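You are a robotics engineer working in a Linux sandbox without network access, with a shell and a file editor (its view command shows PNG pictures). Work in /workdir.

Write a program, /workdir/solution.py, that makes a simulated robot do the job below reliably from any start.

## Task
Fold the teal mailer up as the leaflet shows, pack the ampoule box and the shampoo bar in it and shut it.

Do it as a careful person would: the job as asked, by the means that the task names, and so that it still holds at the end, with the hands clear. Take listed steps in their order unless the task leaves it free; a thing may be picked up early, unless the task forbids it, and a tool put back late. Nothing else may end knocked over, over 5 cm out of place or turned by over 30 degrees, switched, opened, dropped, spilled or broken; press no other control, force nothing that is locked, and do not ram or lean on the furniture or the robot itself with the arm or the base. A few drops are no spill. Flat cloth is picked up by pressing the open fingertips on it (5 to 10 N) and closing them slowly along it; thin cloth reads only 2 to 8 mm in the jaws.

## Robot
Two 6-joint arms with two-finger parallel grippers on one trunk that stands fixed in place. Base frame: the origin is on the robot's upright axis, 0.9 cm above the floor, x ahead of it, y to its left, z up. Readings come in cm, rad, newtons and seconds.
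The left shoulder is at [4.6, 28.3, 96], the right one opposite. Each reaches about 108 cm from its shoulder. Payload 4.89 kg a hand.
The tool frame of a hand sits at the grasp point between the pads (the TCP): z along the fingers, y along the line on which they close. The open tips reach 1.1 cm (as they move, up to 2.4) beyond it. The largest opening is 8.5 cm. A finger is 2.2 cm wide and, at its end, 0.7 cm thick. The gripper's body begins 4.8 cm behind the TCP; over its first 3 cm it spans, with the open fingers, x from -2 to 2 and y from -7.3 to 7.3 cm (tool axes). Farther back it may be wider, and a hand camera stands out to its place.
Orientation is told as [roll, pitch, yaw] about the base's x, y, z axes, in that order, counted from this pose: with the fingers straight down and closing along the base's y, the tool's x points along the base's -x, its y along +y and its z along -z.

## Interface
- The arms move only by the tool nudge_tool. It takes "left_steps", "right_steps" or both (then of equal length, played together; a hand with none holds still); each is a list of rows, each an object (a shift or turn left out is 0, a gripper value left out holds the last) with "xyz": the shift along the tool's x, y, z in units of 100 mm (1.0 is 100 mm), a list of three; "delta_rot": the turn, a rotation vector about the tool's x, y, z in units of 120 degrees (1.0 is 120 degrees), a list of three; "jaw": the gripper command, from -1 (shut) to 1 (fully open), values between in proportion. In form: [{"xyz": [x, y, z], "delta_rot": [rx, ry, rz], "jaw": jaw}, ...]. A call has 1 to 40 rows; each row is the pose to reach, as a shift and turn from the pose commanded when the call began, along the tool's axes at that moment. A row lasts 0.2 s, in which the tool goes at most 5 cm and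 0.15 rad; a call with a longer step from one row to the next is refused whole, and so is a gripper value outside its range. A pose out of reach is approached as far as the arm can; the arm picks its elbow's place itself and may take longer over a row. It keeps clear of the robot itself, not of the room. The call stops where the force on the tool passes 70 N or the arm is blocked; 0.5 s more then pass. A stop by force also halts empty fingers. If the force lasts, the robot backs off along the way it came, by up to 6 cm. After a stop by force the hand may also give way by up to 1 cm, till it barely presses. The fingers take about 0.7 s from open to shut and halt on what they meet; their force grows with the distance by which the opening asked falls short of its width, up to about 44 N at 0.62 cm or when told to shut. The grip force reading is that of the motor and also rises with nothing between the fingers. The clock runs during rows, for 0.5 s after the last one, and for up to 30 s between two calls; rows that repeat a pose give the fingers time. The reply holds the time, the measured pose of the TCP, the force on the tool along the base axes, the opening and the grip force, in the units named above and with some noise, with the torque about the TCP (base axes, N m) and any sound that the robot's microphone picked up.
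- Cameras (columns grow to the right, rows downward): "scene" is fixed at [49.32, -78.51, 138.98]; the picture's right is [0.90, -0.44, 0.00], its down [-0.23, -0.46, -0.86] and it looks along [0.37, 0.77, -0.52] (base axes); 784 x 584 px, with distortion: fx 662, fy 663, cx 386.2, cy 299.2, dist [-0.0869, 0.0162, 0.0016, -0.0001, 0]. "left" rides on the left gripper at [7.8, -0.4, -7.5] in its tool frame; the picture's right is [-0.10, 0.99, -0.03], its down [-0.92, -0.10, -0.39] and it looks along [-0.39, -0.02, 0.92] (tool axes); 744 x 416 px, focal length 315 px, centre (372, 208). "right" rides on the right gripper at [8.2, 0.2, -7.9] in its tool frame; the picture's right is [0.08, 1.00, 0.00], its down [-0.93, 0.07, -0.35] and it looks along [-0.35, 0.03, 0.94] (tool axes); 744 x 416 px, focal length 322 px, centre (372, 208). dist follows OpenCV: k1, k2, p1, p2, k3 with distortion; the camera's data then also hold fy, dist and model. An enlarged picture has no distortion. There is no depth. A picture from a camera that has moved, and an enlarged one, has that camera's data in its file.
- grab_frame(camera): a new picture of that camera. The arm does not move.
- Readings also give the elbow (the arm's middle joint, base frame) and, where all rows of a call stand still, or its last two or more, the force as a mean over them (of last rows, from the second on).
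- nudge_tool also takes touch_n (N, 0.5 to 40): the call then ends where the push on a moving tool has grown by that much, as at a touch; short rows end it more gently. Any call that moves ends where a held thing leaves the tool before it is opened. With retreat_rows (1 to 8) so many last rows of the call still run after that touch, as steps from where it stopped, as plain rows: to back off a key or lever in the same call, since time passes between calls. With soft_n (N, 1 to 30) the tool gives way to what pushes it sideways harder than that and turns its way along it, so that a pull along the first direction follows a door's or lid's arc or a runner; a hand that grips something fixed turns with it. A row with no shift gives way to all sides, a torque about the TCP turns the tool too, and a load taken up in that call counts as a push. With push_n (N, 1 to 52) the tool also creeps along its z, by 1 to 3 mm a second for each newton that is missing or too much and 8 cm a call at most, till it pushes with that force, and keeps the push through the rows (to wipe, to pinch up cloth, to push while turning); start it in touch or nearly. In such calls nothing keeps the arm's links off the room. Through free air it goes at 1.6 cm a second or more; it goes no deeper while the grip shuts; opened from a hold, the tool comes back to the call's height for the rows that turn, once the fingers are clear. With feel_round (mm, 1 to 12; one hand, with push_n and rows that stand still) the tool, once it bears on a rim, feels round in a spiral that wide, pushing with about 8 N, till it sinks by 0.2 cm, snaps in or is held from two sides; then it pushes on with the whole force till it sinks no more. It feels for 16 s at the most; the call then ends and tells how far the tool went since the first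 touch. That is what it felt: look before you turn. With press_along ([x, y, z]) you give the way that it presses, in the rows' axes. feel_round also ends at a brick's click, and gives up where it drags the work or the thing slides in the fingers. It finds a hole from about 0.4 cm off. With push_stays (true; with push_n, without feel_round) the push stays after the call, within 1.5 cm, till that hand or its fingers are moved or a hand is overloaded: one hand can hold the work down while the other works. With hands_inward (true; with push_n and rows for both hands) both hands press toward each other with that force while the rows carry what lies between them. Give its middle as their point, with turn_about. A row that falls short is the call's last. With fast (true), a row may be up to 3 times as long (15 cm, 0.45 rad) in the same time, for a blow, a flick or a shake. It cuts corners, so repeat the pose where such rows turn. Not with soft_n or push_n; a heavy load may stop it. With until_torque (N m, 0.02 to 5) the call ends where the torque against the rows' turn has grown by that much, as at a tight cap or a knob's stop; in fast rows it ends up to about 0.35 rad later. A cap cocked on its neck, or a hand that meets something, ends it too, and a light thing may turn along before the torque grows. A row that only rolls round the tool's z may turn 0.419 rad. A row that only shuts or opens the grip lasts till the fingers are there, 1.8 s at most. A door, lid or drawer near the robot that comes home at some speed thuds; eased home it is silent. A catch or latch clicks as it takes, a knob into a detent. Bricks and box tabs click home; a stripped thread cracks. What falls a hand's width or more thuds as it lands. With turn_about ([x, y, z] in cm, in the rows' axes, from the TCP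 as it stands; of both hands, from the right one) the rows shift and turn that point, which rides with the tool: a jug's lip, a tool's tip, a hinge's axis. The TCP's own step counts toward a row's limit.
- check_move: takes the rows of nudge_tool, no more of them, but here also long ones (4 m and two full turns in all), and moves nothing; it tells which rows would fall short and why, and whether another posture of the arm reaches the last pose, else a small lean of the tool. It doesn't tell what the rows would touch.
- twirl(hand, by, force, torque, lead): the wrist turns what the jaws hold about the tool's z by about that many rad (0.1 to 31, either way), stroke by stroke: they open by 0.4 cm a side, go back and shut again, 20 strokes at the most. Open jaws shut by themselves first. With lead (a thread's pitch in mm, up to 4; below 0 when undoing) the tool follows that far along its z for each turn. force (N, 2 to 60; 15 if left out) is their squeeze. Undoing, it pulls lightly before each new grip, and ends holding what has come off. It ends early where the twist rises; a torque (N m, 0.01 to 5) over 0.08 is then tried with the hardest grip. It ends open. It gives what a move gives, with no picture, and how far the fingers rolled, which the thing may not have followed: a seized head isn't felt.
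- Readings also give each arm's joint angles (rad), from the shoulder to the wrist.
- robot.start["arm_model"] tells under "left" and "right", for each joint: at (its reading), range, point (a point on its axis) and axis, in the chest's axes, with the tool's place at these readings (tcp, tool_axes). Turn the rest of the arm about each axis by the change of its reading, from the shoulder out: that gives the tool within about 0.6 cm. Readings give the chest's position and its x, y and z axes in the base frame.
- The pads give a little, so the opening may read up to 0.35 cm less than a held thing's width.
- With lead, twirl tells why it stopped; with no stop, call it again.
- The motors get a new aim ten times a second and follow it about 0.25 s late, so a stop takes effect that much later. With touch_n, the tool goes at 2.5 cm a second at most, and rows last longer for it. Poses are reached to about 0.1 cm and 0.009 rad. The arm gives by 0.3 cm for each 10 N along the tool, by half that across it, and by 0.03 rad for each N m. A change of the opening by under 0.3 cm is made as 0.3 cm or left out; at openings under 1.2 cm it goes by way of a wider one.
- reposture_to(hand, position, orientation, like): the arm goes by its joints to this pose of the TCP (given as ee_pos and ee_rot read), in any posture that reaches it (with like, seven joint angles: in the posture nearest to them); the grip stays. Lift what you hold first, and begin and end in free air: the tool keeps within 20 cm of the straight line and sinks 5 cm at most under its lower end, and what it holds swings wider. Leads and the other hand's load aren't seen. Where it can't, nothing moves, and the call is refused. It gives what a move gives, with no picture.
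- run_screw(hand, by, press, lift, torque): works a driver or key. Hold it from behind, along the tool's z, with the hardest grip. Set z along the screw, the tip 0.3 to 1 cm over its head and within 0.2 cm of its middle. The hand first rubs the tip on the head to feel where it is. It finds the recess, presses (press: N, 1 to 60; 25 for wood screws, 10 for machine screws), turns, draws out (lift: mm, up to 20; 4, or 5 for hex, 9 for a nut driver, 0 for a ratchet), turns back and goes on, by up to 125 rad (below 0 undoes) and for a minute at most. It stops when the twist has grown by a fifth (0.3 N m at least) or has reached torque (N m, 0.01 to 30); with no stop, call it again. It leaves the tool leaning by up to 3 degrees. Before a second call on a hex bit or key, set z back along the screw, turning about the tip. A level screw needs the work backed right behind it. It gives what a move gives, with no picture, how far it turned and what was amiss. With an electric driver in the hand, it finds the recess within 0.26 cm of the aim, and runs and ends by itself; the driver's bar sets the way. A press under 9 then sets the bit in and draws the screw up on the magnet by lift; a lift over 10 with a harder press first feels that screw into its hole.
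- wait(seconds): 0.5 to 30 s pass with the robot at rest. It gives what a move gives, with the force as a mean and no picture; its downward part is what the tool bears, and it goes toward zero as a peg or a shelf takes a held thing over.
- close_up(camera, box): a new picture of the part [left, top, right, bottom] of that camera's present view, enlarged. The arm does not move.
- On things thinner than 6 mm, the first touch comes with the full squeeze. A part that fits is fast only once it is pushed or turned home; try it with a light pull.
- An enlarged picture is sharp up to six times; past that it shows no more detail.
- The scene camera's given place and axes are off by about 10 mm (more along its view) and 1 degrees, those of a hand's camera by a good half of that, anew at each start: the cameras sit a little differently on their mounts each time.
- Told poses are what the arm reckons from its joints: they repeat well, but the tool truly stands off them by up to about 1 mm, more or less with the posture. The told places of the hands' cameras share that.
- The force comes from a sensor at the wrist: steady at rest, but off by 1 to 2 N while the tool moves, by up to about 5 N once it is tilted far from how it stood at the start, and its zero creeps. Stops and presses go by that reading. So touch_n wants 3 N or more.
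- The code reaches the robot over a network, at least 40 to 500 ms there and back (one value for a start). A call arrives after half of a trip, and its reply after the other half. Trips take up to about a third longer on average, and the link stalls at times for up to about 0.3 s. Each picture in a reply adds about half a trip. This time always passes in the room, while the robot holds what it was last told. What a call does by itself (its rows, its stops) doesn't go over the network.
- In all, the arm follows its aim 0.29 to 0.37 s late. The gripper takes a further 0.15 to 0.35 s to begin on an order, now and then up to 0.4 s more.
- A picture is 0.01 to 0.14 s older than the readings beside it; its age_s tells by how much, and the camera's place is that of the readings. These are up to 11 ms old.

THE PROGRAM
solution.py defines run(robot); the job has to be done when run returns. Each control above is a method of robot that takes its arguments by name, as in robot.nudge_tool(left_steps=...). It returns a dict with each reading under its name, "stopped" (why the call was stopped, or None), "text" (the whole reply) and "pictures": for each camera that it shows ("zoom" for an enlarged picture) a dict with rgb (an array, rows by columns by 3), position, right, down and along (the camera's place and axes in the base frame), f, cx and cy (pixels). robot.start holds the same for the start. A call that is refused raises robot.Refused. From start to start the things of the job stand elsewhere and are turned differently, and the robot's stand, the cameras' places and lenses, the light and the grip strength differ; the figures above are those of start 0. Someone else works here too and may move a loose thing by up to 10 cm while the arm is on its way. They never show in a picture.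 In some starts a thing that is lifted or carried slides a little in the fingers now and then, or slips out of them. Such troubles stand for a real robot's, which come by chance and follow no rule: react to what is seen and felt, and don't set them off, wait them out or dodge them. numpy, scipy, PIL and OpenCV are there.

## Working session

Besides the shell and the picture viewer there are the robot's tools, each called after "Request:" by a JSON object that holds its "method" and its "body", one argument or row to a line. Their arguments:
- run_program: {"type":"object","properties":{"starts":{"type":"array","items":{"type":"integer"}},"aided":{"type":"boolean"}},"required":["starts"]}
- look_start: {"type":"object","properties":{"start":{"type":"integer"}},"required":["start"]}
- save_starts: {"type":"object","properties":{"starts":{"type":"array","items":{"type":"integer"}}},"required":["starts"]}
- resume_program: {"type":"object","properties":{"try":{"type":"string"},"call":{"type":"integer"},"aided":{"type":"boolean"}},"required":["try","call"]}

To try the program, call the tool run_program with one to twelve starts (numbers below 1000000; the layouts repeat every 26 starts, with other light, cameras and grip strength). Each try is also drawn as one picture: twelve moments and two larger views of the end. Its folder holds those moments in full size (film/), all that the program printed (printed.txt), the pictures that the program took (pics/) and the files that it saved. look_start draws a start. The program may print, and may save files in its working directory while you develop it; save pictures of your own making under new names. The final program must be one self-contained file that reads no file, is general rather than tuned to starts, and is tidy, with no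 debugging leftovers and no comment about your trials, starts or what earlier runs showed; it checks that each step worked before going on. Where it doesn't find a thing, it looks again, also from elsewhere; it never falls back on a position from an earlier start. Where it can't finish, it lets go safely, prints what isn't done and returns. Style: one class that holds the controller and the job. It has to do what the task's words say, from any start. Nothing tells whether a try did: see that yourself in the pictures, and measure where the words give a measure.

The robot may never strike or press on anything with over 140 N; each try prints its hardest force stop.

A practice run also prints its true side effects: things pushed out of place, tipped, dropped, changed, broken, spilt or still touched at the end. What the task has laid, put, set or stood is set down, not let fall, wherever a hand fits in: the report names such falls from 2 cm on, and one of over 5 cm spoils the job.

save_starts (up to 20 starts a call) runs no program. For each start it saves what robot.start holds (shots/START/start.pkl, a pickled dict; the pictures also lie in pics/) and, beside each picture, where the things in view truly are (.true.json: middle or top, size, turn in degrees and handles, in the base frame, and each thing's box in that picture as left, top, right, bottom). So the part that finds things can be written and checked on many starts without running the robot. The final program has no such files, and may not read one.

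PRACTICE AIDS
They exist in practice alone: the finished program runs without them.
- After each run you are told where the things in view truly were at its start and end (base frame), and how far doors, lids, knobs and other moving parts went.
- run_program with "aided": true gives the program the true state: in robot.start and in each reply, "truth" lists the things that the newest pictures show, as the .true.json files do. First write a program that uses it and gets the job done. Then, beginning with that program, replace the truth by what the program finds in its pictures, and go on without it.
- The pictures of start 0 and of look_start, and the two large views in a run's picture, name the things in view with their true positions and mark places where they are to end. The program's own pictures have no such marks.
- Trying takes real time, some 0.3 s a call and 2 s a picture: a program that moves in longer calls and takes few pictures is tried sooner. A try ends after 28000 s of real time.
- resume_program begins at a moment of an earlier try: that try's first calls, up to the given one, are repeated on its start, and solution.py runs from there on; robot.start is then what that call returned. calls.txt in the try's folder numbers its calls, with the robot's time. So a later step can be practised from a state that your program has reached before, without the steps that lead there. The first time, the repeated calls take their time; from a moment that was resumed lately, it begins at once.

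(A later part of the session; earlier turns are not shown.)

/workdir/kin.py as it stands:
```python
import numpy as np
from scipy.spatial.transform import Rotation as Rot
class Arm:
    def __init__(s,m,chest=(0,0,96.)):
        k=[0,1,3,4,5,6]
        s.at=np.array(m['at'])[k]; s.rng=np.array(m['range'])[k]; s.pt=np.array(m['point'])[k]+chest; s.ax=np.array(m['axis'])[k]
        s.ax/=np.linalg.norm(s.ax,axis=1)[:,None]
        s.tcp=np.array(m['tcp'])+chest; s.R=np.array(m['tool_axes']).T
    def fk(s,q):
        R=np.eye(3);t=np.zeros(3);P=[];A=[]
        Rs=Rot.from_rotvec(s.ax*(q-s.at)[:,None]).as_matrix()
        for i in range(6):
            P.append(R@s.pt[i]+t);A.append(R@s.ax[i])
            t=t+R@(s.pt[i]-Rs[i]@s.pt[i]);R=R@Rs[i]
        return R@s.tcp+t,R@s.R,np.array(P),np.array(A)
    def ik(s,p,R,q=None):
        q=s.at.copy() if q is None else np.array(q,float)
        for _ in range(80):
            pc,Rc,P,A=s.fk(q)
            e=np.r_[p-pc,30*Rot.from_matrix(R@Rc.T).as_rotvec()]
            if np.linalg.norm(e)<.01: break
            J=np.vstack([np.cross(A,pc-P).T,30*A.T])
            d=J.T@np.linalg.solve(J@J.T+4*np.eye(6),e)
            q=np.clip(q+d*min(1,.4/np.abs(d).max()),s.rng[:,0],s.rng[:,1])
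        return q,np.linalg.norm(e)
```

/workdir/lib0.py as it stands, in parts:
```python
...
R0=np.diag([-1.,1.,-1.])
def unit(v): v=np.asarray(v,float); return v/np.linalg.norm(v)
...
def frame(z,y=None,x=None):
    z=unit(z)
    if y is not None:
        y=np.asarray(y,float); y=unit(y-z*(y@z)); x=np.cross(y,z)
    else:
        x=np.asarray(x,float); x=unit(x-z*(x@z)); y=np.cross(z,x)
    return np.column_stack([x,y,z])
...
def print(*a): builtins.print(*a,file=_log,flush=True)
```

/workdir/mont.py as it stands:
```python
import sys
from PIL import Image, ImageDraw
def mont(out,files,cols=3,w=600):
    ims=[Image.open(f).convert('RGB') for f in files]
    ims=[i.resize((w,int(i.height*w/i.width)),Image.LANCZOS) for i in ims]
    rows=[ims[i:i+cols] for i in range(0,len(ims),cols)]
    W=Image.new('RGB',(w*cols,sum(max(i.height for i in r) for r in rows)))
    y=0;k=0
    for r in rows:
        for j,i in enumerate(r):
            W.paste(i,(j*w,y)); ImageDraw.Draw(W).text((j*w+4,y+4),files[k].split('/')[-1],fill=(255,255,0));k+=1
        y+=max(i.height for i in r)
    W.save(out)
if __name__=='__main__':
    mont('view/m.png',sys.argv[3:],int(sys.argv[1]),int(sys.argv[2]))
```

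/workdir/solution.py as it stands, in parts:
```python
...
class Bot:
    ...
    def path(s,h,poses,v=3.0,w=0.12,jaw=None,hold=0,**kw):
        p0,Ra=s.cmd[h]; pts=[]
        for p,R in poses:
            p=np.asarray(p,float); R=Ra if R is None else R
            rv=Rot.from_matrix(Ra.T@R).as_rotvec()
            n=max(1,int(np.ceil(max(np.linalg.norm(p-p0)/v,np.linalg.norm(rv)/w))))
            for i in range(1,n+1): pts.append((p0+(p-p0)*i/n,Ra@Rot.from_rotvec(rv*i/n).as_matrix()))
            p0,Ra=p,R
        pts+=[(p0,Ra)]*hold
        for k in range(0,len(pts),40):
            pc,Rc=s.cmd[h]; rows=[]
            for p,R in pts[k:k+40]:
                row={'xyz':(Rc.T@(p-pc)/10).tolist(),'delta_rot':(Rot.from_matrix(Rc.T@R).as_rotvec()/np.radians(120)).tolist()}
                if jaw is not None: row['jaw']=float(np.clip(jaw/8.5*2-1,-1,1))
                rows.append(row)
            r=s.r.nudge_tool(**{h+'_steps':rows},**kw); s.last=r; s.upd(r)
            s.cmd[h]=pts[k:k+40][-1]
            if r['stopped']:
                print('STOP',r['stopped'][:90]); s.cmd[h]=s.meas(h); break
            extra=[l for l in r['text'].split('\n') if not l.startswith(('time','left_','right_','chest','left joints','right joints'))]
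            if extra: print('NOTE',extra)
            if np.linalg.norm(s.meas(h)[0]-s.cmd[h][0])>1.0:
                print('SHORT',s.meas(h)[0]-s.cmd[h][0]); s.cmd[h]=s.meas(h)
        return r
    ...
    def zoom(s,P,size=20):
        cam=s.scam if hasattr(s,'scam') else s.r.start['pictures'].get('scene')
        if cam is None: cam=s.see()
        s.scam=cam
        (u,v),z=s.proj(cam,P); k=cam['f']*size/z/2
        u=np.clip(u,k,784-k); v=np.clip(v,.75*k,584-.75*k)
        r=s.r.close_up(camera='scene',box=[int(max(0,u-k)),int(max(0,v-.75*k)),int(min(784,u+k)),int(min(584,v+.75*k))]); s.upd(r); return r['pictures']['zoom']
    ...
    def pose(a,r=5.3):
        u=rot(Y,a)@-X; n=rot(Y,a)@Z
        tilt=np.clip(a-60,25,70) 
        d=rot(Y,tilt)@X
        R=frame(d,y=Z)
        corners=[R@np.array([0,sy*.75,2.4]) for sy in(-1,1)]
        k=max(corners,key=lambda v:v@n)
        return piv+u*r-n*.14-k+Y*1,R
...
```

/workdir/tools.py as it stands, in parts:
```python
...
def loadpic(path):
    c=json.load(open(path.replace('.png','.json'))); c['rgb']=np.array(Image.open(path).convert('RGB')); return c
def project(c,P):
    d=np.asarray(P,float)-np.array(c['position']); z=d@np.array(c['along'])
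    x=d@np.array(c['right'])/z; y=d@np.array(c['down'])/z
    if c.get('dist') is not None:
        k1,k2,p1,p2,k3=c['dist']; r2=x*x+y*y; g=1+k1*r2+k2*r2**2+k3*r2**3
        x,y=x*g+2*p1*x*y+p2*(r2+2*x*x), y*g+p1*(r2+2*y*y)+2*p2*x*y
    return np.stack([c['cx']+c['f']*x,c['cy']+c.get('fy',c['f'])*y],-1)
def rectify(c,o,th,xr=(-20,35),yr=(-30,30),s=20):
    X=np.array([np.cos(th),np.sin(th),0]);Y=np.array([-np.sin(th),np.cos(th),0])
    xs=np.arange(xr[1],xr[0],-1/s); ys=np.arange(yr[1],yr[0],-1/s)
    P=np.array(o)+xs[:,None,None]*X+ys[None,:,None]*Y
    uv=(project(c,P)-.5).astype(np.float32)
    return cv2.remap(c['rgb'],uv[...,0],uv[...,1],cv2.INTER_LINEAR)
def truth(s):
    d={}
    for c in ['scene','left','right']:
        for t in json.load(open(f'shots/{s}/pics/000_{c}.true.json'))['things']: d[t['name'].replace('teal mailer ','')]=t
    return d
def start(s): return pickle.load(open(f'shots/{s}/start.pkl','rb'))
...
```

```bash
cd /workdir
python3 -c "
from tools import *
rows={}
for s in range(26):
    d=truth(s); m=d['teal mailer']; c=np.array(m['centre']); L,W,t=m['size']
    far=d.get('left inner wall') or d.get('right inner wall')
    if far is None or 'left wall top' not in d: continue
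    Y=np.array(far['handles'][0])-c; Y[2]=0; Y/=np.linalg.norm(Y); X=np.cross(Y,[0,0,1])
    H=(np.array(d['left wall top']['pivot'])-c)@Y-L/2
    for n,t in d.items():
        if 'pivot' not in t: continue
        k=n.replace('left ','').replace('right ','')
        for key,p in [('pivot',t['pivot']),('centre',t['centre'])]+[('handle',h) for h in t.get('handles',[])]:
            v=np.array(p)-c
            rows.setdefault((k,key),[]).append([L,W,H,v@X,abs(v@Y)])
for k,r in sorted(rows.items()):
    r=np.array(r); A=np.c_[r[:,:3]-[18.8,11.1,6.9],np.ones(len(r))]
    if len(r)<6: print(k,np.round(r,2).tolist()); continue
    o=''
    for j in (3,4):
        x=np.linalg.lstsq(A,r[:,j],rcond=None)[0]
        if abs(x[3])>.3: o+=' XY'[j-2]+str(np.round(x,2))+'sd %.2f '%np.std(A@x-r[:,j])
    print(k,len(r),o)
"; python3 -c "
from tools import *
ims=[]
for f in ['004','006','007','008','009']:
    c=loadpic(f'runs/005_start4/pics/{f}_zoom.png')
    ims.append(rectify(c,[72.75,13.3,78.14],np.radians(-2.4),(-13,25),(-2,25),40))
out=ims[0]
for i in ims[1:]: out=np.where(cv2.erode((i.sum(2)>0).astype(np.uint8),np.ones((5,5)))[...,None]>0,i,out)
Image.fromarray(np.rot90(out,-1)).save('view/m.png')
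"
```

```text
('back ear', 'centre') 31 X[-0.02  0.51  0.47  8.87]sd 0.04 Y[ 4.900e-01  2.000e-01 -1.000e-02  1.154e+01]sd 0.05 
('back ear', 'handle') 31 X[-0.02  0.52  0.37  8.49]sd 0.04 Y[ 0.5   0.32 -0.02 13.38]sd 0.05 
('back ear', 'pivot') 31 X[-0.    0.54  0.51  9.09]sd 0.05 Y[ 0.5   0.   -0.03  9.07]sd 0.05 
('back wall', 'centre') 21 X[0.   0.53 0.54 9.04]sd 0.04 
('back wall', 'pivot') 21 X[0.03 0.55 0.33 5.56]sd 0.10 
('front ear', 'centre') 49 X[-0.02 -0.48 -0.54 -8.86]sd 0.06 Y[ 0.5   0.21 -0.   11.54]sd 0.04 
('front ear', 'handle') 49 X[-0.03 -0.51 -0.51 -8.47]sd 0.08 Y[ 0.51  0.34 -0.   13.38]sd 0.05 
('front ear', 'pivot') 49 X[-0.01 -0.51 -0.55 -9.07]sd 0.05 Y[ 0.5   0.01 -0.    9.07]sd 0.05 
('front wall', 'centre') 25 X[-0.02 -0.51 -0.54 -8.97]sd 0.05 
('front wall', 'pivot') 25 X[-0.06 -0.49 -0.33 -5.55]sd 0.13 
('inner wall', 'centre') 38 Y[ 3.100e-01 -8.000e-02 -2.000e-02  2.039e+01]sd 0.47 
('inner wall', 'handle') 38 Y[ 2.300e-01 -1.000e-01 -2.000e-02  2.303e+01]sd 0.62 
('inner wall', 'pivot') 38 Y[ 3.700e-01 -5.000e-02 -1.000e-02  1.699e+01]sd 0.33 
('lid', 'centre') [[18.2, 10.8, 6.62, 17.32, 0.02], [17.3, 11.3, 7.5, 18.74, 0.15], [19.4, 11.0, 7.34, 18.18, 0.01], [17.6, 10.6, 7.04, 17.42, 0.05], [19.8, 10.4, 7.28, 17.45, 0.09]]
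('lid', 'pivot') [[18.2, 10.8, 6.62, 12.11, 0.05], [17.3, 11.3, 7.5, 13.19, 0.1], [19.4, 11.0, 7.34, 12.76, 0.02], [17.6, 10.6, 7.04, 12.23, 0.01], [19.8, 10.4, 7.28, 12.44, 0.08]]
('lid wing', 'centre') 13 X[ 0.02  1.11  1.02 17.85]sd 0.04 Y[ 4.900e-01 -1.000e-02  4.500e-01  1.084e+01]sd 0.05 
('lid wing', 'handle') 13 X[1.000e-02 1.210e+00 9.700e-01 1.886e+01]sd 0.04 Y[5.000e-01 1.000e-02 1.000e+00 1.347e+01]sd 0.06 
('lid wing', 'pivot') 13 X[1.00e-02 1.04e+00 1.00e+00 1.77e+01]sd 0.05 Y[ 0.49 -0.03  0.05  8.28]sd 0.06 
('outer wall', 'centre') 43 Y[ 4.20e-01 -0.00e+00 -1.00e-02  1.29e+01]sd 0.15 
('outer wall', 'pivot') 43 Y[0.49 0.01 0.   9.42]sd 0.04 
('tuck flap', 'centre') [[19.4, 11.0, 7.34, 26.8, 0.07]]
('tuck flap', 'handle') [[19.4, 11.0, 7.34, 29.3, 0.04]]
('tuck flap', 'pivot') [[19.4, 11.0, 7.34, 23.46, 0.01]]
('wall top', 'centre') 37 Y[ 3.500e-01 -3.000e-02 -1.000e-02  1.666e+01]sd 0.32 
('wall top', 'pivot') 37 Y[ 3.50e-01 -1.00e-02 -1.00e-02  1.63e+01]sd 0.32 
```

View /workdir/view/m.png

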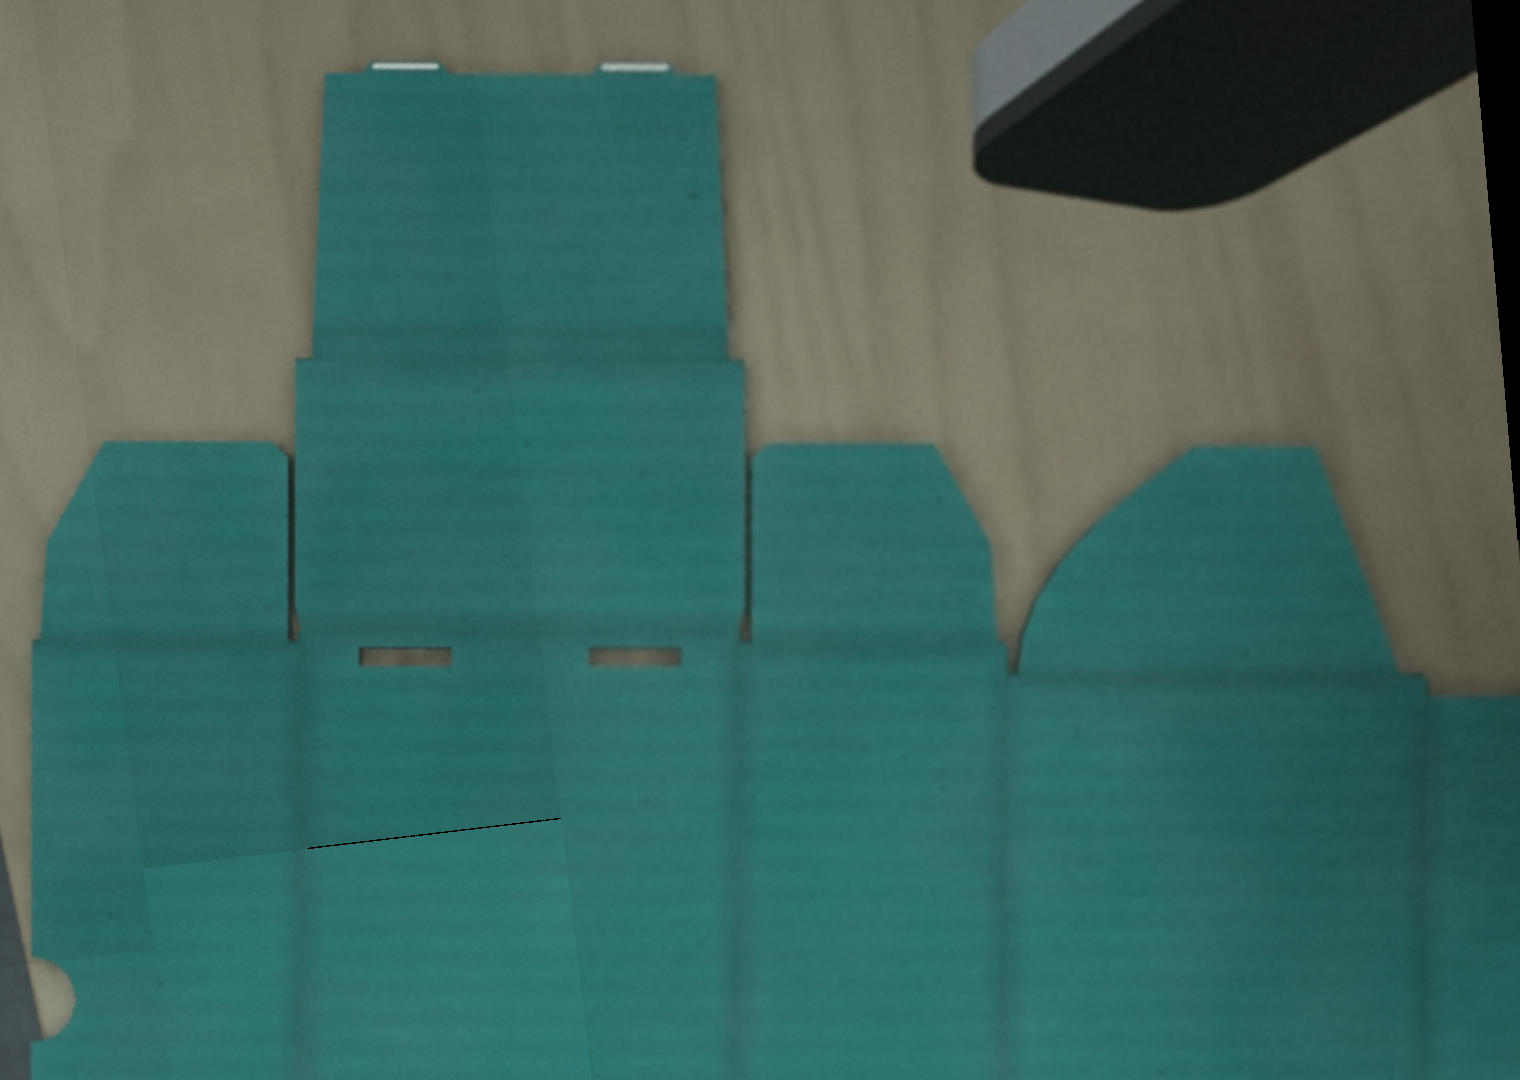

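```bash
cd /workdir; python3 -c "
from tools import *
from lib0 import unit,frame,Rot,R0
import builtins
o=[]
for s in range(26):
    p=start(s)
    for h in('left','right'):
        R=Rot.from_euler('xyz',p[h+'_ee_rot']).as_matrix()@R0; c=p['pictures'][h]
        o.append(np.r_[R.T@(np.array(c['position'])-p[h+'_ee_pos']),R.T@c['along'],(R.T@c['right'])[0]])
o=np.array(o); print(o.min(0).round(2),o.max(0).round(2))
cam=start(4)['pictures']['scene']; P=np.array([62,0,108.]); view=unit(P-cam['position']); z=unit(np.array([0,0,-1])-view*(view@[0,0,-1]))
ims=[]
for f,R,k in(('009',frame(z,x=view),1),('019',frame(z,y=view),0)):
    c=loadpic(f'runs/004_start4/pics/{f}_zoom.png')
    a=np.arange(-12,12,1/35); b=np.arange(-16,5,1/35)
    uv=(project(c,P+a[None,:,None]*R[:,k]+b[:,None,None]*R[:,2])-.5).astype(np.float32)
    im=cv2.remap((255*(c['rgb']/255)**.55).astype(np.uint8),uv[...,0],uv[...,1],1)
    im[::35,::5]=(255,255,0); im[::5,::35]=(255,255,0); im[16*35,:]=(255,0,0); im[:,12*35]=(255,0,0)
    ims.append(im)
Image.fromarray(np.hstack(ims)).save('view/m.png')
"
```

```text
[ 7.4  -0.66 -8.16 -0.5  -0.07  0.86 -0.11] [ 8.55  0.56 -7.27 -0.35  0.07  0.94  0.11]
```

View /workdir/view/m.png

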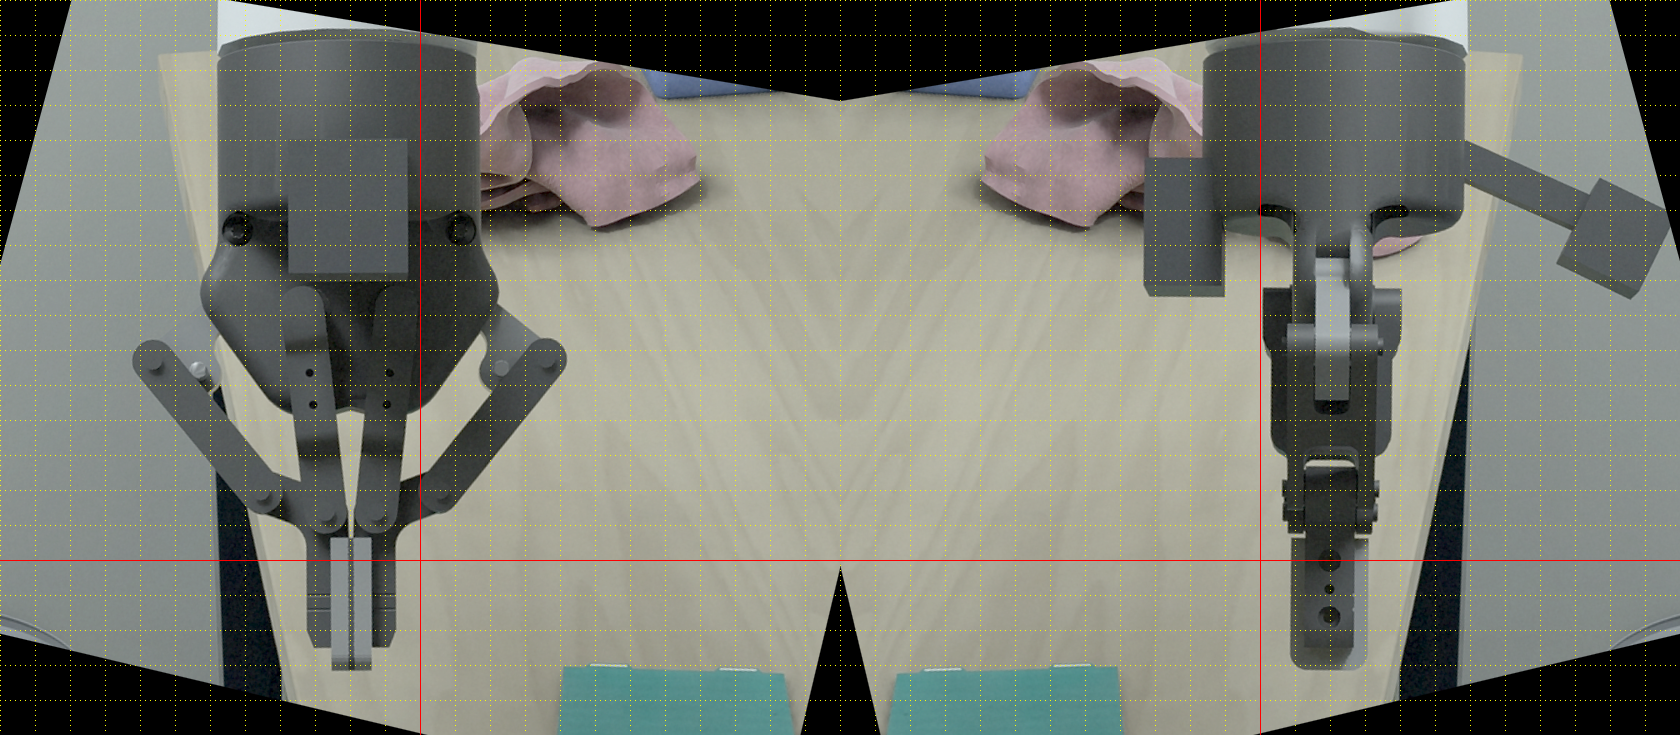

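```bash
cd /workdir; mkdir -p src
cat > src/a_geom.py <<'E'
"""Fold a roll-end mailer, pack the ampoule box and the shampoo bar in it and shut it.

Lengths are in cm and angles in degrees. The mailer's own frame sits in the middle of its
bottom: X points to the back wall, Y to the left side wall and Z up. A side is +1 (left) or
-1 (right), and each hand works on the side of the same sign.
"""
import cv2
import numpy as np
from scipy.optimize import least_squares
from scipy.spatial.transform import Rotation

X, Y, Z = np.eye(3)
LEFT, RIGHT = 1, -1
HAND = {LEFT: "left", RIGHT: "right"}
FINGERS_DOWN = np.diag([-1.0, 1.0, -1.0])
CARD = 0.28
TIP = 2.4
PAD_HALF_WIDTH = 1.1
PAD_THICKNESS = 0.7
FULL_OPENING = 8.5


# ---------------------------------------------------------------- geometry

def unit(v):
    v = np.asarray(v, float)
    return v / np.linalg.norm(v)


def sind(angle):
    return np.sin(np.radians(angle))


def cosd(angle):
    return np.cos(np.radians(angle))


def turn(axis, angle):
    x, y, z = unit(axis)
    k = np.array([[0, -z, y], [z, 0, -x], [-y, x, 0]])
    return np.eye(3) + sind(angle) * k + (1 - cosd(angle)) * k @ k


def rotvec(matrix):
    return Rotation.from_matrix(matrix).as_rotvec()


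def pose(position=(0, 0, 0), axes=np.eye(3)):
    t = np.eye(4)
    t[:3, :3], t[:3, 3] = axes, position
    return t


def turn_about(point, axis, angle):
    axes = turn(axis, angle)
    return pose(point - axes @ point, axes)


def apply(t, points):
    return np.asarray(points, float) @ t[:3, :3].T + t[:3, 3]


def blend(a, b, share):
    swing = Rotation.from_rotvec(share * rotvec(a[:3, :3].T @ b[:3, :3])).as_matrix()
    return pose(a[:3, 3] + share * (b[:3, 3] - a[:3, 3]), a[:3, :3] @ swing)


def sweep(start, end, step):
    return np.linspace(start, end, int(np.ceil(abs(end - start) / step)) + 1)


def tool_axes(along, camera_side):
    """Axes of a tool whose fingers point `along`, with its camera toward `camera_side`."""
    z = unit(along)
    x = unit(camera_side - z * (camera_side @ z))
    return np.column_stack([x, np.cross(z, x), z])


def tip_reach(opening):
    """How far the finger tips stand beyond the TCP at this opening."""
    return np.sqrt(5.75 ** 2 - (opening / 2 - 0.55) ** 2) - 3.32


def tip_pose(tip, axes, opening=0.0):
    return pose(tip - axes[:, 2] * tip_reach(opening), axes)


def backed(t, distance):
    return t @ pose(-distance * Z)


# ---------------------------------------------------------------- the blank

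def blank_panels(length, width, height):
    """The die cut, flat: name -> (parent, point on the crease, way the panel runs, outline)."""
    a, b, h = width / 2, length / 2, height
    ear_y, wing_y, flap_y = b - 0.33, b - 1.12, b - 1.62
    lid_x = a + h
    flap_x = lid_x + width - 0.35
    ear, wing, flap = 0.45 * width, h - 0.95, h - 0.65
    tall = h - 0.27

    def both(half):
        return half + [(x, -y) for x, y in half[::-1]]

    corner = [(flap_x + flap - 2 + 2 * sind(t), flap_y - 2 + 2 * cosd(t)) for t in (0, 30, 60, 90)]
    panels = {
        "base": (None, 0 * X, X, both([(-a, b), (a, b)])),
        "front": ("base", -a * X, -X, both([(-a - h, ear_y), (-a, ear_y)])),
        "back": ("base", a * X, X, both([(a, ear_y), (lid_x, ear_y)])),
        "lid": ("back", lid_x * X, X, both([(lid_x, wing_y), (flap_x, wing_y)])),
        "flap": ("lid", flap_x * X, X, both([(flap_x, flap_y)] + corner)),
    }
    ear_cut = [(0.27, 0), (0.27, ear), (0.75 * tall, ear), (tall - 0.16, ear / 2), (tall, 0)]
    wing_cut = [(0.028, 0), (0.042, 0.2), (0.085, 0.39), (0.16, 0.57), (0.27, 0.76),
                (0.435, 1), (0.705, 1), (0.895, 0)]
    for s in (LEFT, RIGHT):
        rim, roll = b + h, b + h + 0.68
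        foot = roll + h - 0.3
        for wall, way in (("front", -1), ("back", 1)):
            panels[wall + " ear", s] = (wall, s * ear_y * Y, s * Y,
                                        [(way * (a + u), s * (ear_y + v)) for u, v in ear_cut])
        for name, parent, y0, y1, x0, x1 in (("outer", "base", b, rim, a + 0.12, a + 0.12),
                                             ("top", "outer", rim, roll, a - 0.3, a - 0.3),
                                             ("inner", "top", roll, foot, a - 0.3, a - 0.6)):
            outline = [(-x0, s * y0), (x0, s * y0), (x1, s * y1), (-x1, s * y1)]
            panels[name, s] = (parent if name == "outer" else (parent, s), s * y0 * Y, s * Y, outline)
        panels["wing", s] = ("lid", s * wing_y * Y, s * Y,
                             [(lid_x + u * width, s * (wing_y + v * wing)) for u, v in wing_cut])
    return {name: (parent, crease, way, np.c_[outline, np.zeros(len(outline))])
            for name, (parent, crease, way, outline) in panels.items()}


def panel_poses(panels, base, folds):
    """For each panel, the map from the flat blank to the base frame."""
    poses = {"base": base}
    for name, (parent, crease, way, _) in panels.items():
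        if parent is not None:
            poses[name] = poses[parent] @ turn_about(crease, (way[1], -way[0], 0), folds.get(name, 0.0))
    return poses


# ---------------------------------------------------------------- the arms

def arm_chain(model, chest):
    joints = [0, 1, 3, 4, 5, 6]
    chain = {key: np.array(model[key], float)[joints] for key in ("at", "range", "point", "axis")}
    chain["point"] += chest
    chain["axis"] /= np.linalg.norm(chain["axis"], axis=1)[:, None]
    chain["tool"] = pose(np.add(model["tcp"], chest), np.array(model["tool_axes"]).T)
    return chain


def arm_forward(chain, joints):
    """The tool's pose, and a point on each joint's axis with that axis."""
    turns = Rotation.from_rotvec(chain["axis"] * (joints - chain["at"])[:, None]).as_matrix()
    t, points, axes = np.eye(4), [], []
    for point, axis, axes_turn in zip(chain["point"], chain["axis"], turns):
        points.append(apply(t, point))
        axes.append(t[:3, :3] @ axis)
        t = t @ pose(point - axes_turn @ point, axes_turn)
    return t @ chain["tool"], np.array(points), np.array(axes)


def arm_inverse(chain, target, flipped=False):
    """Elbow-up joint angles for a pose, with the wrist as at the start or flipped; else None."""
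    base, shoulder, elbow, wrist, hub, flange = chain["point"]
    across = chain["axis"][1]
    upper, fore = (np.linalg.norm(np.cross(d, across)) for d in (elbow - shoulder, wrist - elbow))
    offset = (hub - base) @ across
    along = target[:3, 2]
    centre = target[:3, 3] - along * ((chain["tool"][:3, 3] - hub) @ chain["tool"][:3, 2]) - base
    span = np.hypot(*centre[:2])
    if span < abs(offset) + 5:
        return None
    heading = np.arctan2(centre[1], centre[0]) - np.arcsin(offset / span)
    ahead = np.array([np.cos(heading), np.sin(heading), 0])
    side = np.cross(Z, ahead)
    link = np.cross(along, side) * (-1 if flipped else 1)
    if np.linalg.norm(link) < 0.12:
        return None
    link = unit(link)
    to_wrist = centre - link * abs((flange - hub) @ chain["axis"][4])
    out, up = to_wrist @ ahead, to_wrist[2]
    bend_cos = (out ** 2 + up ** 2 - upper ** 2 - fore ** 2) / (2 * upper * fore)
    if not -0.95 < bend_cos < 0.975:
        return None
    bend = np.arccos(bend_cos)
    lift = np.arctan2(out, up) - np.arctan2(fore * np.sin(bend), upper + fore * bend_cos)
    low = chain["range"][3, 0]
    pitch = (lift + bend + np.arctan2(link[2], link @ ahead) - low) % (2 * np.pi) + low
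    mirror = chain["axis"][0, 2]
    swing = np.arccos(mirror * along @ side) * (-1 if flipped else 1)
    joints = np.array([mirror * heading, lift, bend, pitch, swing, 0.0])
    reached, _, axes = arm_forward(chain, joints)
    joints[5] = rotvec(target[:3, :3] @ reached[:3, :3].T) @ axes[5]
    inside = (joints > chain["range"][:, 0] + 0.02) & (joints < chain["range"][:, 1] - 0.02)
    return joints if inside.all() else None

E
cat > t_ik.py <<'E'
exec(open('src/a_geom.py').read())
from tools import start
p=start(4); rng=np.random.default_rng(0)
for h in('left','right'):
    ch=arm_chain(p['arm_model'][h],np.array(p['chest position']))
    e=[];n=0
    for i in range(300):
        q=rng.uniform([-.8,0,.5,-1,-2.8,-3],[.8,1.2,2.2,4.7,2.8,3])
        T=arm_forward(ch,q)[0]; q2=arm_inverse(ch,T,q[4]<0)
        if q2 is None: n+=1
        else: e.append(np.abs(q-q2).max())
    print(h,n,np.percentile(e,[50,90,100]))
E
python3 t_ik.py
```

```text
left 14 [0.00020158 0.00041853 0.00086754]
right 5 [0.00013378 0.00023853 0.00051139]
```

```bash
cd /workdir; cat > src/c_motion.py <<'E'

class MailerJob:
    """The controller of both arms and the steps of the job."""

    def __init__(self, robot):
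        self.robot = robot
        self.reading = robot.start
        chest = np.array(robot.start["chest position"])
        self.chain = {s: arm_chain(robot.start["arm_model"][HAND[s]], chest) for s in HAND}
        self.aim = {s: self.tool(s) for s in HAND}
        self.bench = None
        self.size = None
        self.panels = None
        self.base = None
        self.folds = {}

    # ------------------------------------------------------------ readings

    def read(self, side, name):
        return np.array(self.reading[f"{HAND[side]}_{name}"], float)

    def tool(self, side):
        axes = Rotation.from_euler("xyz", self.read(side, "ee_rot")).as_matrix() @ FINGERS_DOWN
        return pose(self.read(side, "ee_pos"), axes)

    def joints(self, side):
        return np.delete(self.read(side, "joint angles"), 2)

    def flipped(self, side):
        return bool(self.joints(side)[4] < 0)

    def reaches(self, side, poses, flipped=False):
        return all(arm_inverse(self.chain[side], t, flipped) is not None for t in poses)

    # ------------------------------------------------------------ motion

    def follow(self, side, poses, step=3.0, swing=8.0, opening=None, rest=0, **options):
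        """Move through the poses in rows of at most `step` cm and `swing` degrees.

        Returns False where the move was stopped on the way.
        """
        path = [self.aim[side]]
        for goal in poses:
            last = path[-1]
            count = max(np.linalg.norm(goal[:3, 3] - last[:3, 3]) / step, 1e-6,
                        np.degrees(np.linalg.norm(rotvec(last[:3, :3].T @ goal[:3, :3]))) / swing)
            count = int(np.ceil(count))
            path += [blend(last, goal, (i + 1) / count) for i in range(count)]
        path = path[1:] + [path[-1]] * rest
        for first in range(0, len(path), 40):
            part = path[first:first + 40]
            rows = []
            for goal in part:
                shift = np.linalg.inv(self.aim[side]) @ goal
                row = {"xyz": (shift[:3, 3] / 10).tolist(),
                       "delta_rot": (np.degrees(rotvec(shift[:3, :3])) / 120).tolist()}
                if opening is not None:
                    row["jaw"] = float(np.clip(2 * opening / FULL_OPENING - 1, -1, 1))
                rows.append(row)
            self.reading = self.robot.nudge_tool(**{HAND[side] + "_steps": rows}, **options)
            exact = not (self.reading["stopped"] or "push_n" in options or "out of reach" in self.reading["text"])
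            self.aim[side] = part[-1] if exact else self.tool(side)
            if self.reading["stopped"]:
                return False
        return True

    def move(self, side, *poses, **options):
        if not self.follow(side, poses, **options):
            raise RuntimeError(f"the {HAND[side]} hand was stopped on its way")

    def grip(self, side, opening):
        self.follow(side, [], opening=opening, rest=1)
        return float(self.read(side, "opening"))

    def shifted(self, side, shift):
        return pose(shift) @ self.aim[side]

    def travel(self, side, goal, flipped=False, opening=None):
        """Go straight through free air, turning the way that the joints' ranges allow."""
        chain, start = self.chain[side], self.joints(side)
        end = arm_inverse(chain, goal, flipped)
        if end is None:
            raise RuntimeError(f"the {HAND[side]} hand can't reach {np.round(goal[:3, 3])}")
        if flipped != self.flipped(side):
            angles = Rotation.from_matrix(goal[:3, :3] @ FINGERS_DOWN).as_euler("xyz")
            self.reading = self.robot.reposture_to(hand=HAND[side], position=goal[:3, 3].tolist(),
                                                   orientation=angles.tolist(), like=np.insert(end, 2, 0).tolist())
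            path = [goal]
        else:
            path = []
            for share in np.linspace(0, 1, int(np.abs(end - start).max() / 0.4) + 2)[1:]:
                path.append(blend(self.tool(side), goal, share))
                path[-1][:3, :3] = arm_forward(chain, start + share * (end - start))[0][:3, :3]
            path[-1] = goal
        self.aim[side] = self.tool(side)
        self.move(side, *path, step=4.5, swing=8.4, opening=opening)

    # ------------------------------------------------------------ the mailer's state

    def panel(self, name, folds=None, base=None):
        """Where a panel is, or where it would be with these folds and this place of the bottom."""
        base = self.base if base is None else base
        return panel_poses(self.panels, base, {**self.folds, **(folds or {})})[name]

    def on_bench(self, depth, along, heading):
        """A place of the bottom, from the bench's front edge."""
        return self.bench @ pose((depth, along, CARD / 2), turn(Z, heading))

    def bench_place(self, base=None):
        t = np.linalg.inv(self.bench) @ (self.base if base is None else base)
        return t[0, 3], t[1, 3], np.degrees(np.arctan2(t[1, 0], t[0, 0]))

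E
cat > src/e_walls.py <<'E'
    # ------------------------------------------------------------ front and back wall

    def front_wall_hold(self):
        """A slanting grip on the front wall's left end, on the flat blank."""
        length, width, height = self.size
        slant = np.clip(45 + self.bench_place()[2], 25, 40)
        tip = np.array([-width / 2 - height + 3.6, length / 2 - 3.0, 0])
        return tip_pose(tip, tool_axes(cosd(slant) * X - sind(slant) * Y, -Y))

    def back_ear_hold(self):
        """A slanting grip on the left back ear that keeps clear of the lid's wing."""
        length, width, height = self.size
        tip = np.array([width / 2 + 2.3, length / 2 - 0.33 + min(height - 5.1, 0.45 * width - 2.9), 0])
        return tip_pose(tip, tool_axes(-X - Y, Y - X))

    def slide_blank(self, shift):
        """Press the open finger tips on the bottom and drag the flat blank along."""
        axes = tool_axes(-Z, -self.base[:3, 0])
        spot = tip_pose(apply(self.base, (self.size[1] / 2 - 2, 0, CARD / 2)), axes, FULL_OPENING)
        self.travel(LEFT, pose(4 * Z) @ spot, opening=FULL_OPENING)
        self.move(LEFT, pose(0.1 * Z) @ spot, step=1.5)
        self.follow(LEFT, [], rest=5, push_n=6)
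        self.follow(LEFT, [self.shifted(LEFT, shift)], step=0.8, push_n=6)
        self.move(LEFT, self.shifted(LEFT, 8 * Z))

    def overhang_front_wall(self):
        for _ in range(5):
            tip = apply(np.linalg.inv(self.bench) @ self.base @ self.front_wall_hold(), TIP * Z)
            if tip[0] < -1.3:
                return
            pull = 1.15 * (tip[0] + 2.2)
            self.slide_blank(self.bench[:3, :3] @ (-pull, 0.3 * pull, 0))
            self.locate()
        raise RuntimeError("the blank doesn't slide to the bench's edge")

    def take_flat(self, name, hold):
        """Grip a panel that lies flat over the bench's edge."""
        goal = self.panel(name) @ hold
        self.travel(LEFT, pose(10 * Z) @ backed(goal, 8), flipped=True, opening=2.0)
        self.move(LEFT, backed(goal, 8))
        self.aim[LEFT] = self.tool(LEFT)
        self.move(LEFT, goal, step=1.2)
        if not 0.1 < self.grip(LEFT, 0.0) < 0.6:
            raise RuntimeError("the card isn't between the fingers")

    def steer(self, name, hold, wall, states, step=2.0):
        """Lead the held mailer through states (depth, along, heading, the wall's fold)."""
        now = np.array([*self.bench_place(), self.folds.get(wall, 0.0)])
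        path = []
        for state in np.array(states, float):
            count = int(np.ceil(np.max(np.abs(state - now) / (step, step, 6, 6))))
            for *place, fold in np.linspace(now, state, count + 1)[1:]:
                self.base, self.folds[wall] = self.on_bench(*place), fold
                path.append(pose(0.25 * Z) @ self.panel(name) @ hold)
            now = state
        self.move(LEFT, *path)

    def let_go_of(self, side, back=8.0):
        self.move(side, self.shifted(side, -0.15 * Z))
        self.grip(side, 3.0)
        self.move(side, backed(self.aim[side], back), step=2.0)

    def raise_front_wall(self):
        hold = self.front_wall_hold()
        self.take_flat("front", hold)
        depth, along, heading = self.bench_place()
        turned = (self.size[0] / 2 - 0.6, along + 8, 90)
        self.steer("front", hold, "front", [(depth, along, heading, 60), (depth + 2, along + 8, heading, 60),
                                            (*turned, 60), (*turned, 143)])
        self.note("overbent")
        self.steer("front", hold, "front", [(*turned, 80)])
        self.note("neutral")
        self.let_go_of(LEFT)

    def raise_back_wall(self, work_place):
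        hold = self.back_ear_hold()
        ear = ("back ear", LEFT)
        self.take_flat(ear, hold)
        self.note("ear held")
        place = self.bench_place()
        self.steer(ear, hold, "back", [(*place, 60)])
        self.note("60")
        self.steer(ear, hold, "back", [(*place, 143)])
        self.note("overbent", 1)
        self.steer(ear, hold, "back", [(*place, 85), (place[0], place[1], 0, 85), (work_place[0], place[1], 0, 85), (*work_place, 80)])
        self.note("placed")
        self.let_go_of(LEFT)

E
cat > src/dev.py <<'E'

# ======================= development harness
import pickle, time, base64
_log=open('log.txt','w')
def log(*a): print(*a,file=_log,flush=True)
NAMES={'front wall':'front','back wall':'back','lid':'lid','tuck flap':'flap'}
for _s,_n in HAND.items():
    for _a,_b in (('front ear','front ear'),('back ear','back ear'),('outer wall','outer'),('wall top','top'),('inner wall','inner'),('lid wing','wing')):
        NAMES[f'{_n} {_a}']=(_b,_s)
def short(k): return k if isinstance(k,str) else ('L' if k[1]>0 else 'R')+''.join(w[0] for w in k[0].split())
class Spy:
    def __init__(s,r):
        s.r=r; s.Refused=r.Refused; s.start=dict(r.start); s.T={}; s.n=0; s.up(r.start)
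    def up(s,r):
        if 'truth' in r:
            s.fresh=[t['name'].replace('teal mailer ','') for t in r['truth']]
            for n,t in zip(s.fresh,r['truth']): s.T[n]=t
    def __getattr__(s,name):
        def f(**kw):
            s.n+=1
            r=getattr(s.r,name)(**kw); s.up(r)
            if name in('nudge_tool','reposture_to','wait'):
                extra=[l[:170] for l in r['text'].split('\n') if not l.startswith(('time','left_','right_','chest','left joints','right joints')) and 'changed by as much' not in l]
                if extra: log('  NOTE',r['time'],extra)
            return r
        return f
class Dev(MailerJob):
    def __init__(s,robot,state=None):
        spy=Spy(robot)
        st=pickle.loads(base64.b64decode(state)) if state else {}
        if st: spy.start['arm_model']=st.pop('_arm'); spy.T={**st.pop('_T'),**spy.T}
        aim=st.pop('aim',None); st.pop('chain',None)
        super().__init__(spy); s.__dict__.update(st)
        if aim: s.aim=aim; s.panels=blank_panels(*s.size) if s.size is not None else None
        else: s.scam={k:v for k,v in robot.start['pictures']['scene'].items() if k!='rgb'}
    def mark(s,name):
        s.reading=s.robot.wait(seconds=.5)
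        d={k:v for k,v in s.__dict__.items() if k not in('robot','reading','panels')}; d['_arm']=s.robot.start['arm_model']; d['_T']=s.robot.T
        pickle.dump(d,open(f'mark_{name}.pkl','wb')); log('MARK',name,s.reading['time'])
    def true_state(s):
        T=s.robot.T; m=T['teal mailer']
        folds={NAMES[n]:t['now'] for n,t in T.items() if n in NAMES}
        if not hasattr(s,'tsize'):
            k='left' if 'left wall top' in T else 'right'
            H=(np.linalg.norm(np.subtract(T[k+' inner wall']['handles'][0],m['centre']))-m['size'][0]/2+.12)/2 if k+' inner wall' in T else 6.9
            s.tsize=np.array([m['size'][0],m['size'][1],H])
        P=blank_panels(*s.tsize); L,W,H=s.tsize
        def res(v):
            B=pose(v[:3],turn(Z,v[3])); po=panel_poses(P,B,folds); r=list(v[:3]-m['centre'])+[.1*((v[3]-m['yaw']-90+180)%360-180)]
            for n in s.robot.fresh:
                if n in NAMES and not isinstance(NAMES[n],str) and NAMES[n][0] in('outer','top','inner'):
                    r+=list((apply(po[NAMES[n]],P[NAMES[n]][1])-T[n]['pivot'])[:2])
            return r
        v=least_squares(res,np.r_[m['centre'],m['yaw']+90]).x
        return pose(v[:3],turn(Z,v[3])),folds
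    def cheat(s):
        s.base,s.folds=s.true_state(); s.size=s.tsize; s.panels=blank_panels(*s.size)
    def shot(s,size=42,at=None):
        cam=s.scam; P=(np.array(s.robot.T['teal mailer']['centre']) if s.robot.T else s.base[:3,3])+[0,0,6] if at is None else at
        d=P-cam['position']; z=d@cam['along']; u=cam['cx']+cam['f']*(d@cam['right'])/z; v=cam['cy']+cam['f']*(d@cam['down'])/z; k=cam['f']*size/z/2
        u=np.clip(u,k,784-k); v=np.clip(v,.75*k,584-.75*k)
        s.robot.close_up(camera='scene',box=[int(max(0,u-k)),int(max(0,v-.75*k)),int(min(784,u+k)),int(min(584,v+.75*k))])
    def note(s,tag,pic=0):
        if pic: s.shot()
        T=s.robot.T; r=s.reading; txt=f"{tag} t{r['time']} "+' '.join(f"{h[0].upper()}{np.round(r[h+'_force']).astype(int).tolist()}o{r[h+'_opening']:.1f}".replace(' ','') for h in('left','right'))
        if T:
            m=T['teal mailer']
            txt+=f" | {m['centre']} {m['yaw']+90:.0f}/{m['tilt']} "+' '.join(f"{short(NAMES[n])}{'=' if n in s.robot.fresh else '~'}{T[n]['now']:.0f}" for n in NAMES if n in T and abs(T[n]['now'])>1.5)
        log(txt)
E
cat > build.py <<'E'
import sys,glob,base64,re,os
parts=sorted(glob.glob('src/?_*.py'))
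src=''.join(open(p).read() for p in parts)
a=sys.argv[1:]
if a and a[0]=='final':
    src=re.sub(r'\n *self\.(note|mark|shot)\(.*','',src)
else:
    state=None
    if len(a)>1:
        d=glob.glob(f'runs/{int(a[1]):03d}_*')[0] if a[1].isdigit() else 'runs/'+a[1]
        state=base64.b64encode(open(f'{d}/mark_{a[2]}.pkl','rb').read()).decode()
        t=[l.split()[2] for l in open(d+'/log.txt') if l.startswith('MARK '+a[2]+' ')][-1]
        print(d,[l.strip() for l in open(d+'/calls.txt') if l.split()[1]==t and 'wait' in l])
    src+=open('src/dev.py').read()+f'\nSTATE={state!r}\n'+open(a[0]).read()
compile(src,'s','exec'); open('solution.py','w').write(src)
E
cat > lg <<'E'
#!/bin/bash
cd /workdir; d=$(ls -d runs/* | tail -1); [ -n "$2" ] && d=$(ls -d runs/$2*); echo $d; cut -c1-260 $d/log.txt | tail -${1:-60}
E
cat > zm <<'E'
#!/bin/bash
cd /workdir; d=$(ls -d runs/* | tail -1); python3 mont.py ${1:-3} ${2:-520} $(ls $d/pics/*zoom.png | tail -${3:-12})
E
chmod +x lg zm; cat > x1.py <<'E'
def run(robot):
    j=Dev(robot,STATE); Dev.locate=Dev.cheat; j.cheat(); log(j.size)
    j.bench=pose((62.46,11.67,j.base[2,3]-CARD/2),turn(Z,9.6))
    y0=j.bench_place()[1]
    j.travel(RIGHT,pose((42,-42,108),FINGERS_DOWN))
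    j.overhang_front_wall(); j.note('dragged')
    j.travel(LEFT,pose((50,32,112),FINGERS_DOWN))
    g=j.base@j.front_wall_hold()
    j.travel(LEFT,pose((50,32,112),g[:3,:3]),flipped=True); j.note('flipped')
    j.raise_front_wall(); j.note('front',1); j.cheat()
    j.raise_back_wall((j.size[1]/2-2,y0+3,0)); j.note('back',1)
    j.travel(LEFT,pose((50,40,115),j.aim[LEFT][:3,:3]),flipped=True)
    j.travel(LEFT,pose((50,40,115),FINGERS_DOWN)); j.note('end',1)
    j.mark('walls')
E
python3 build.py x1.py
```

```text
(no output)
```

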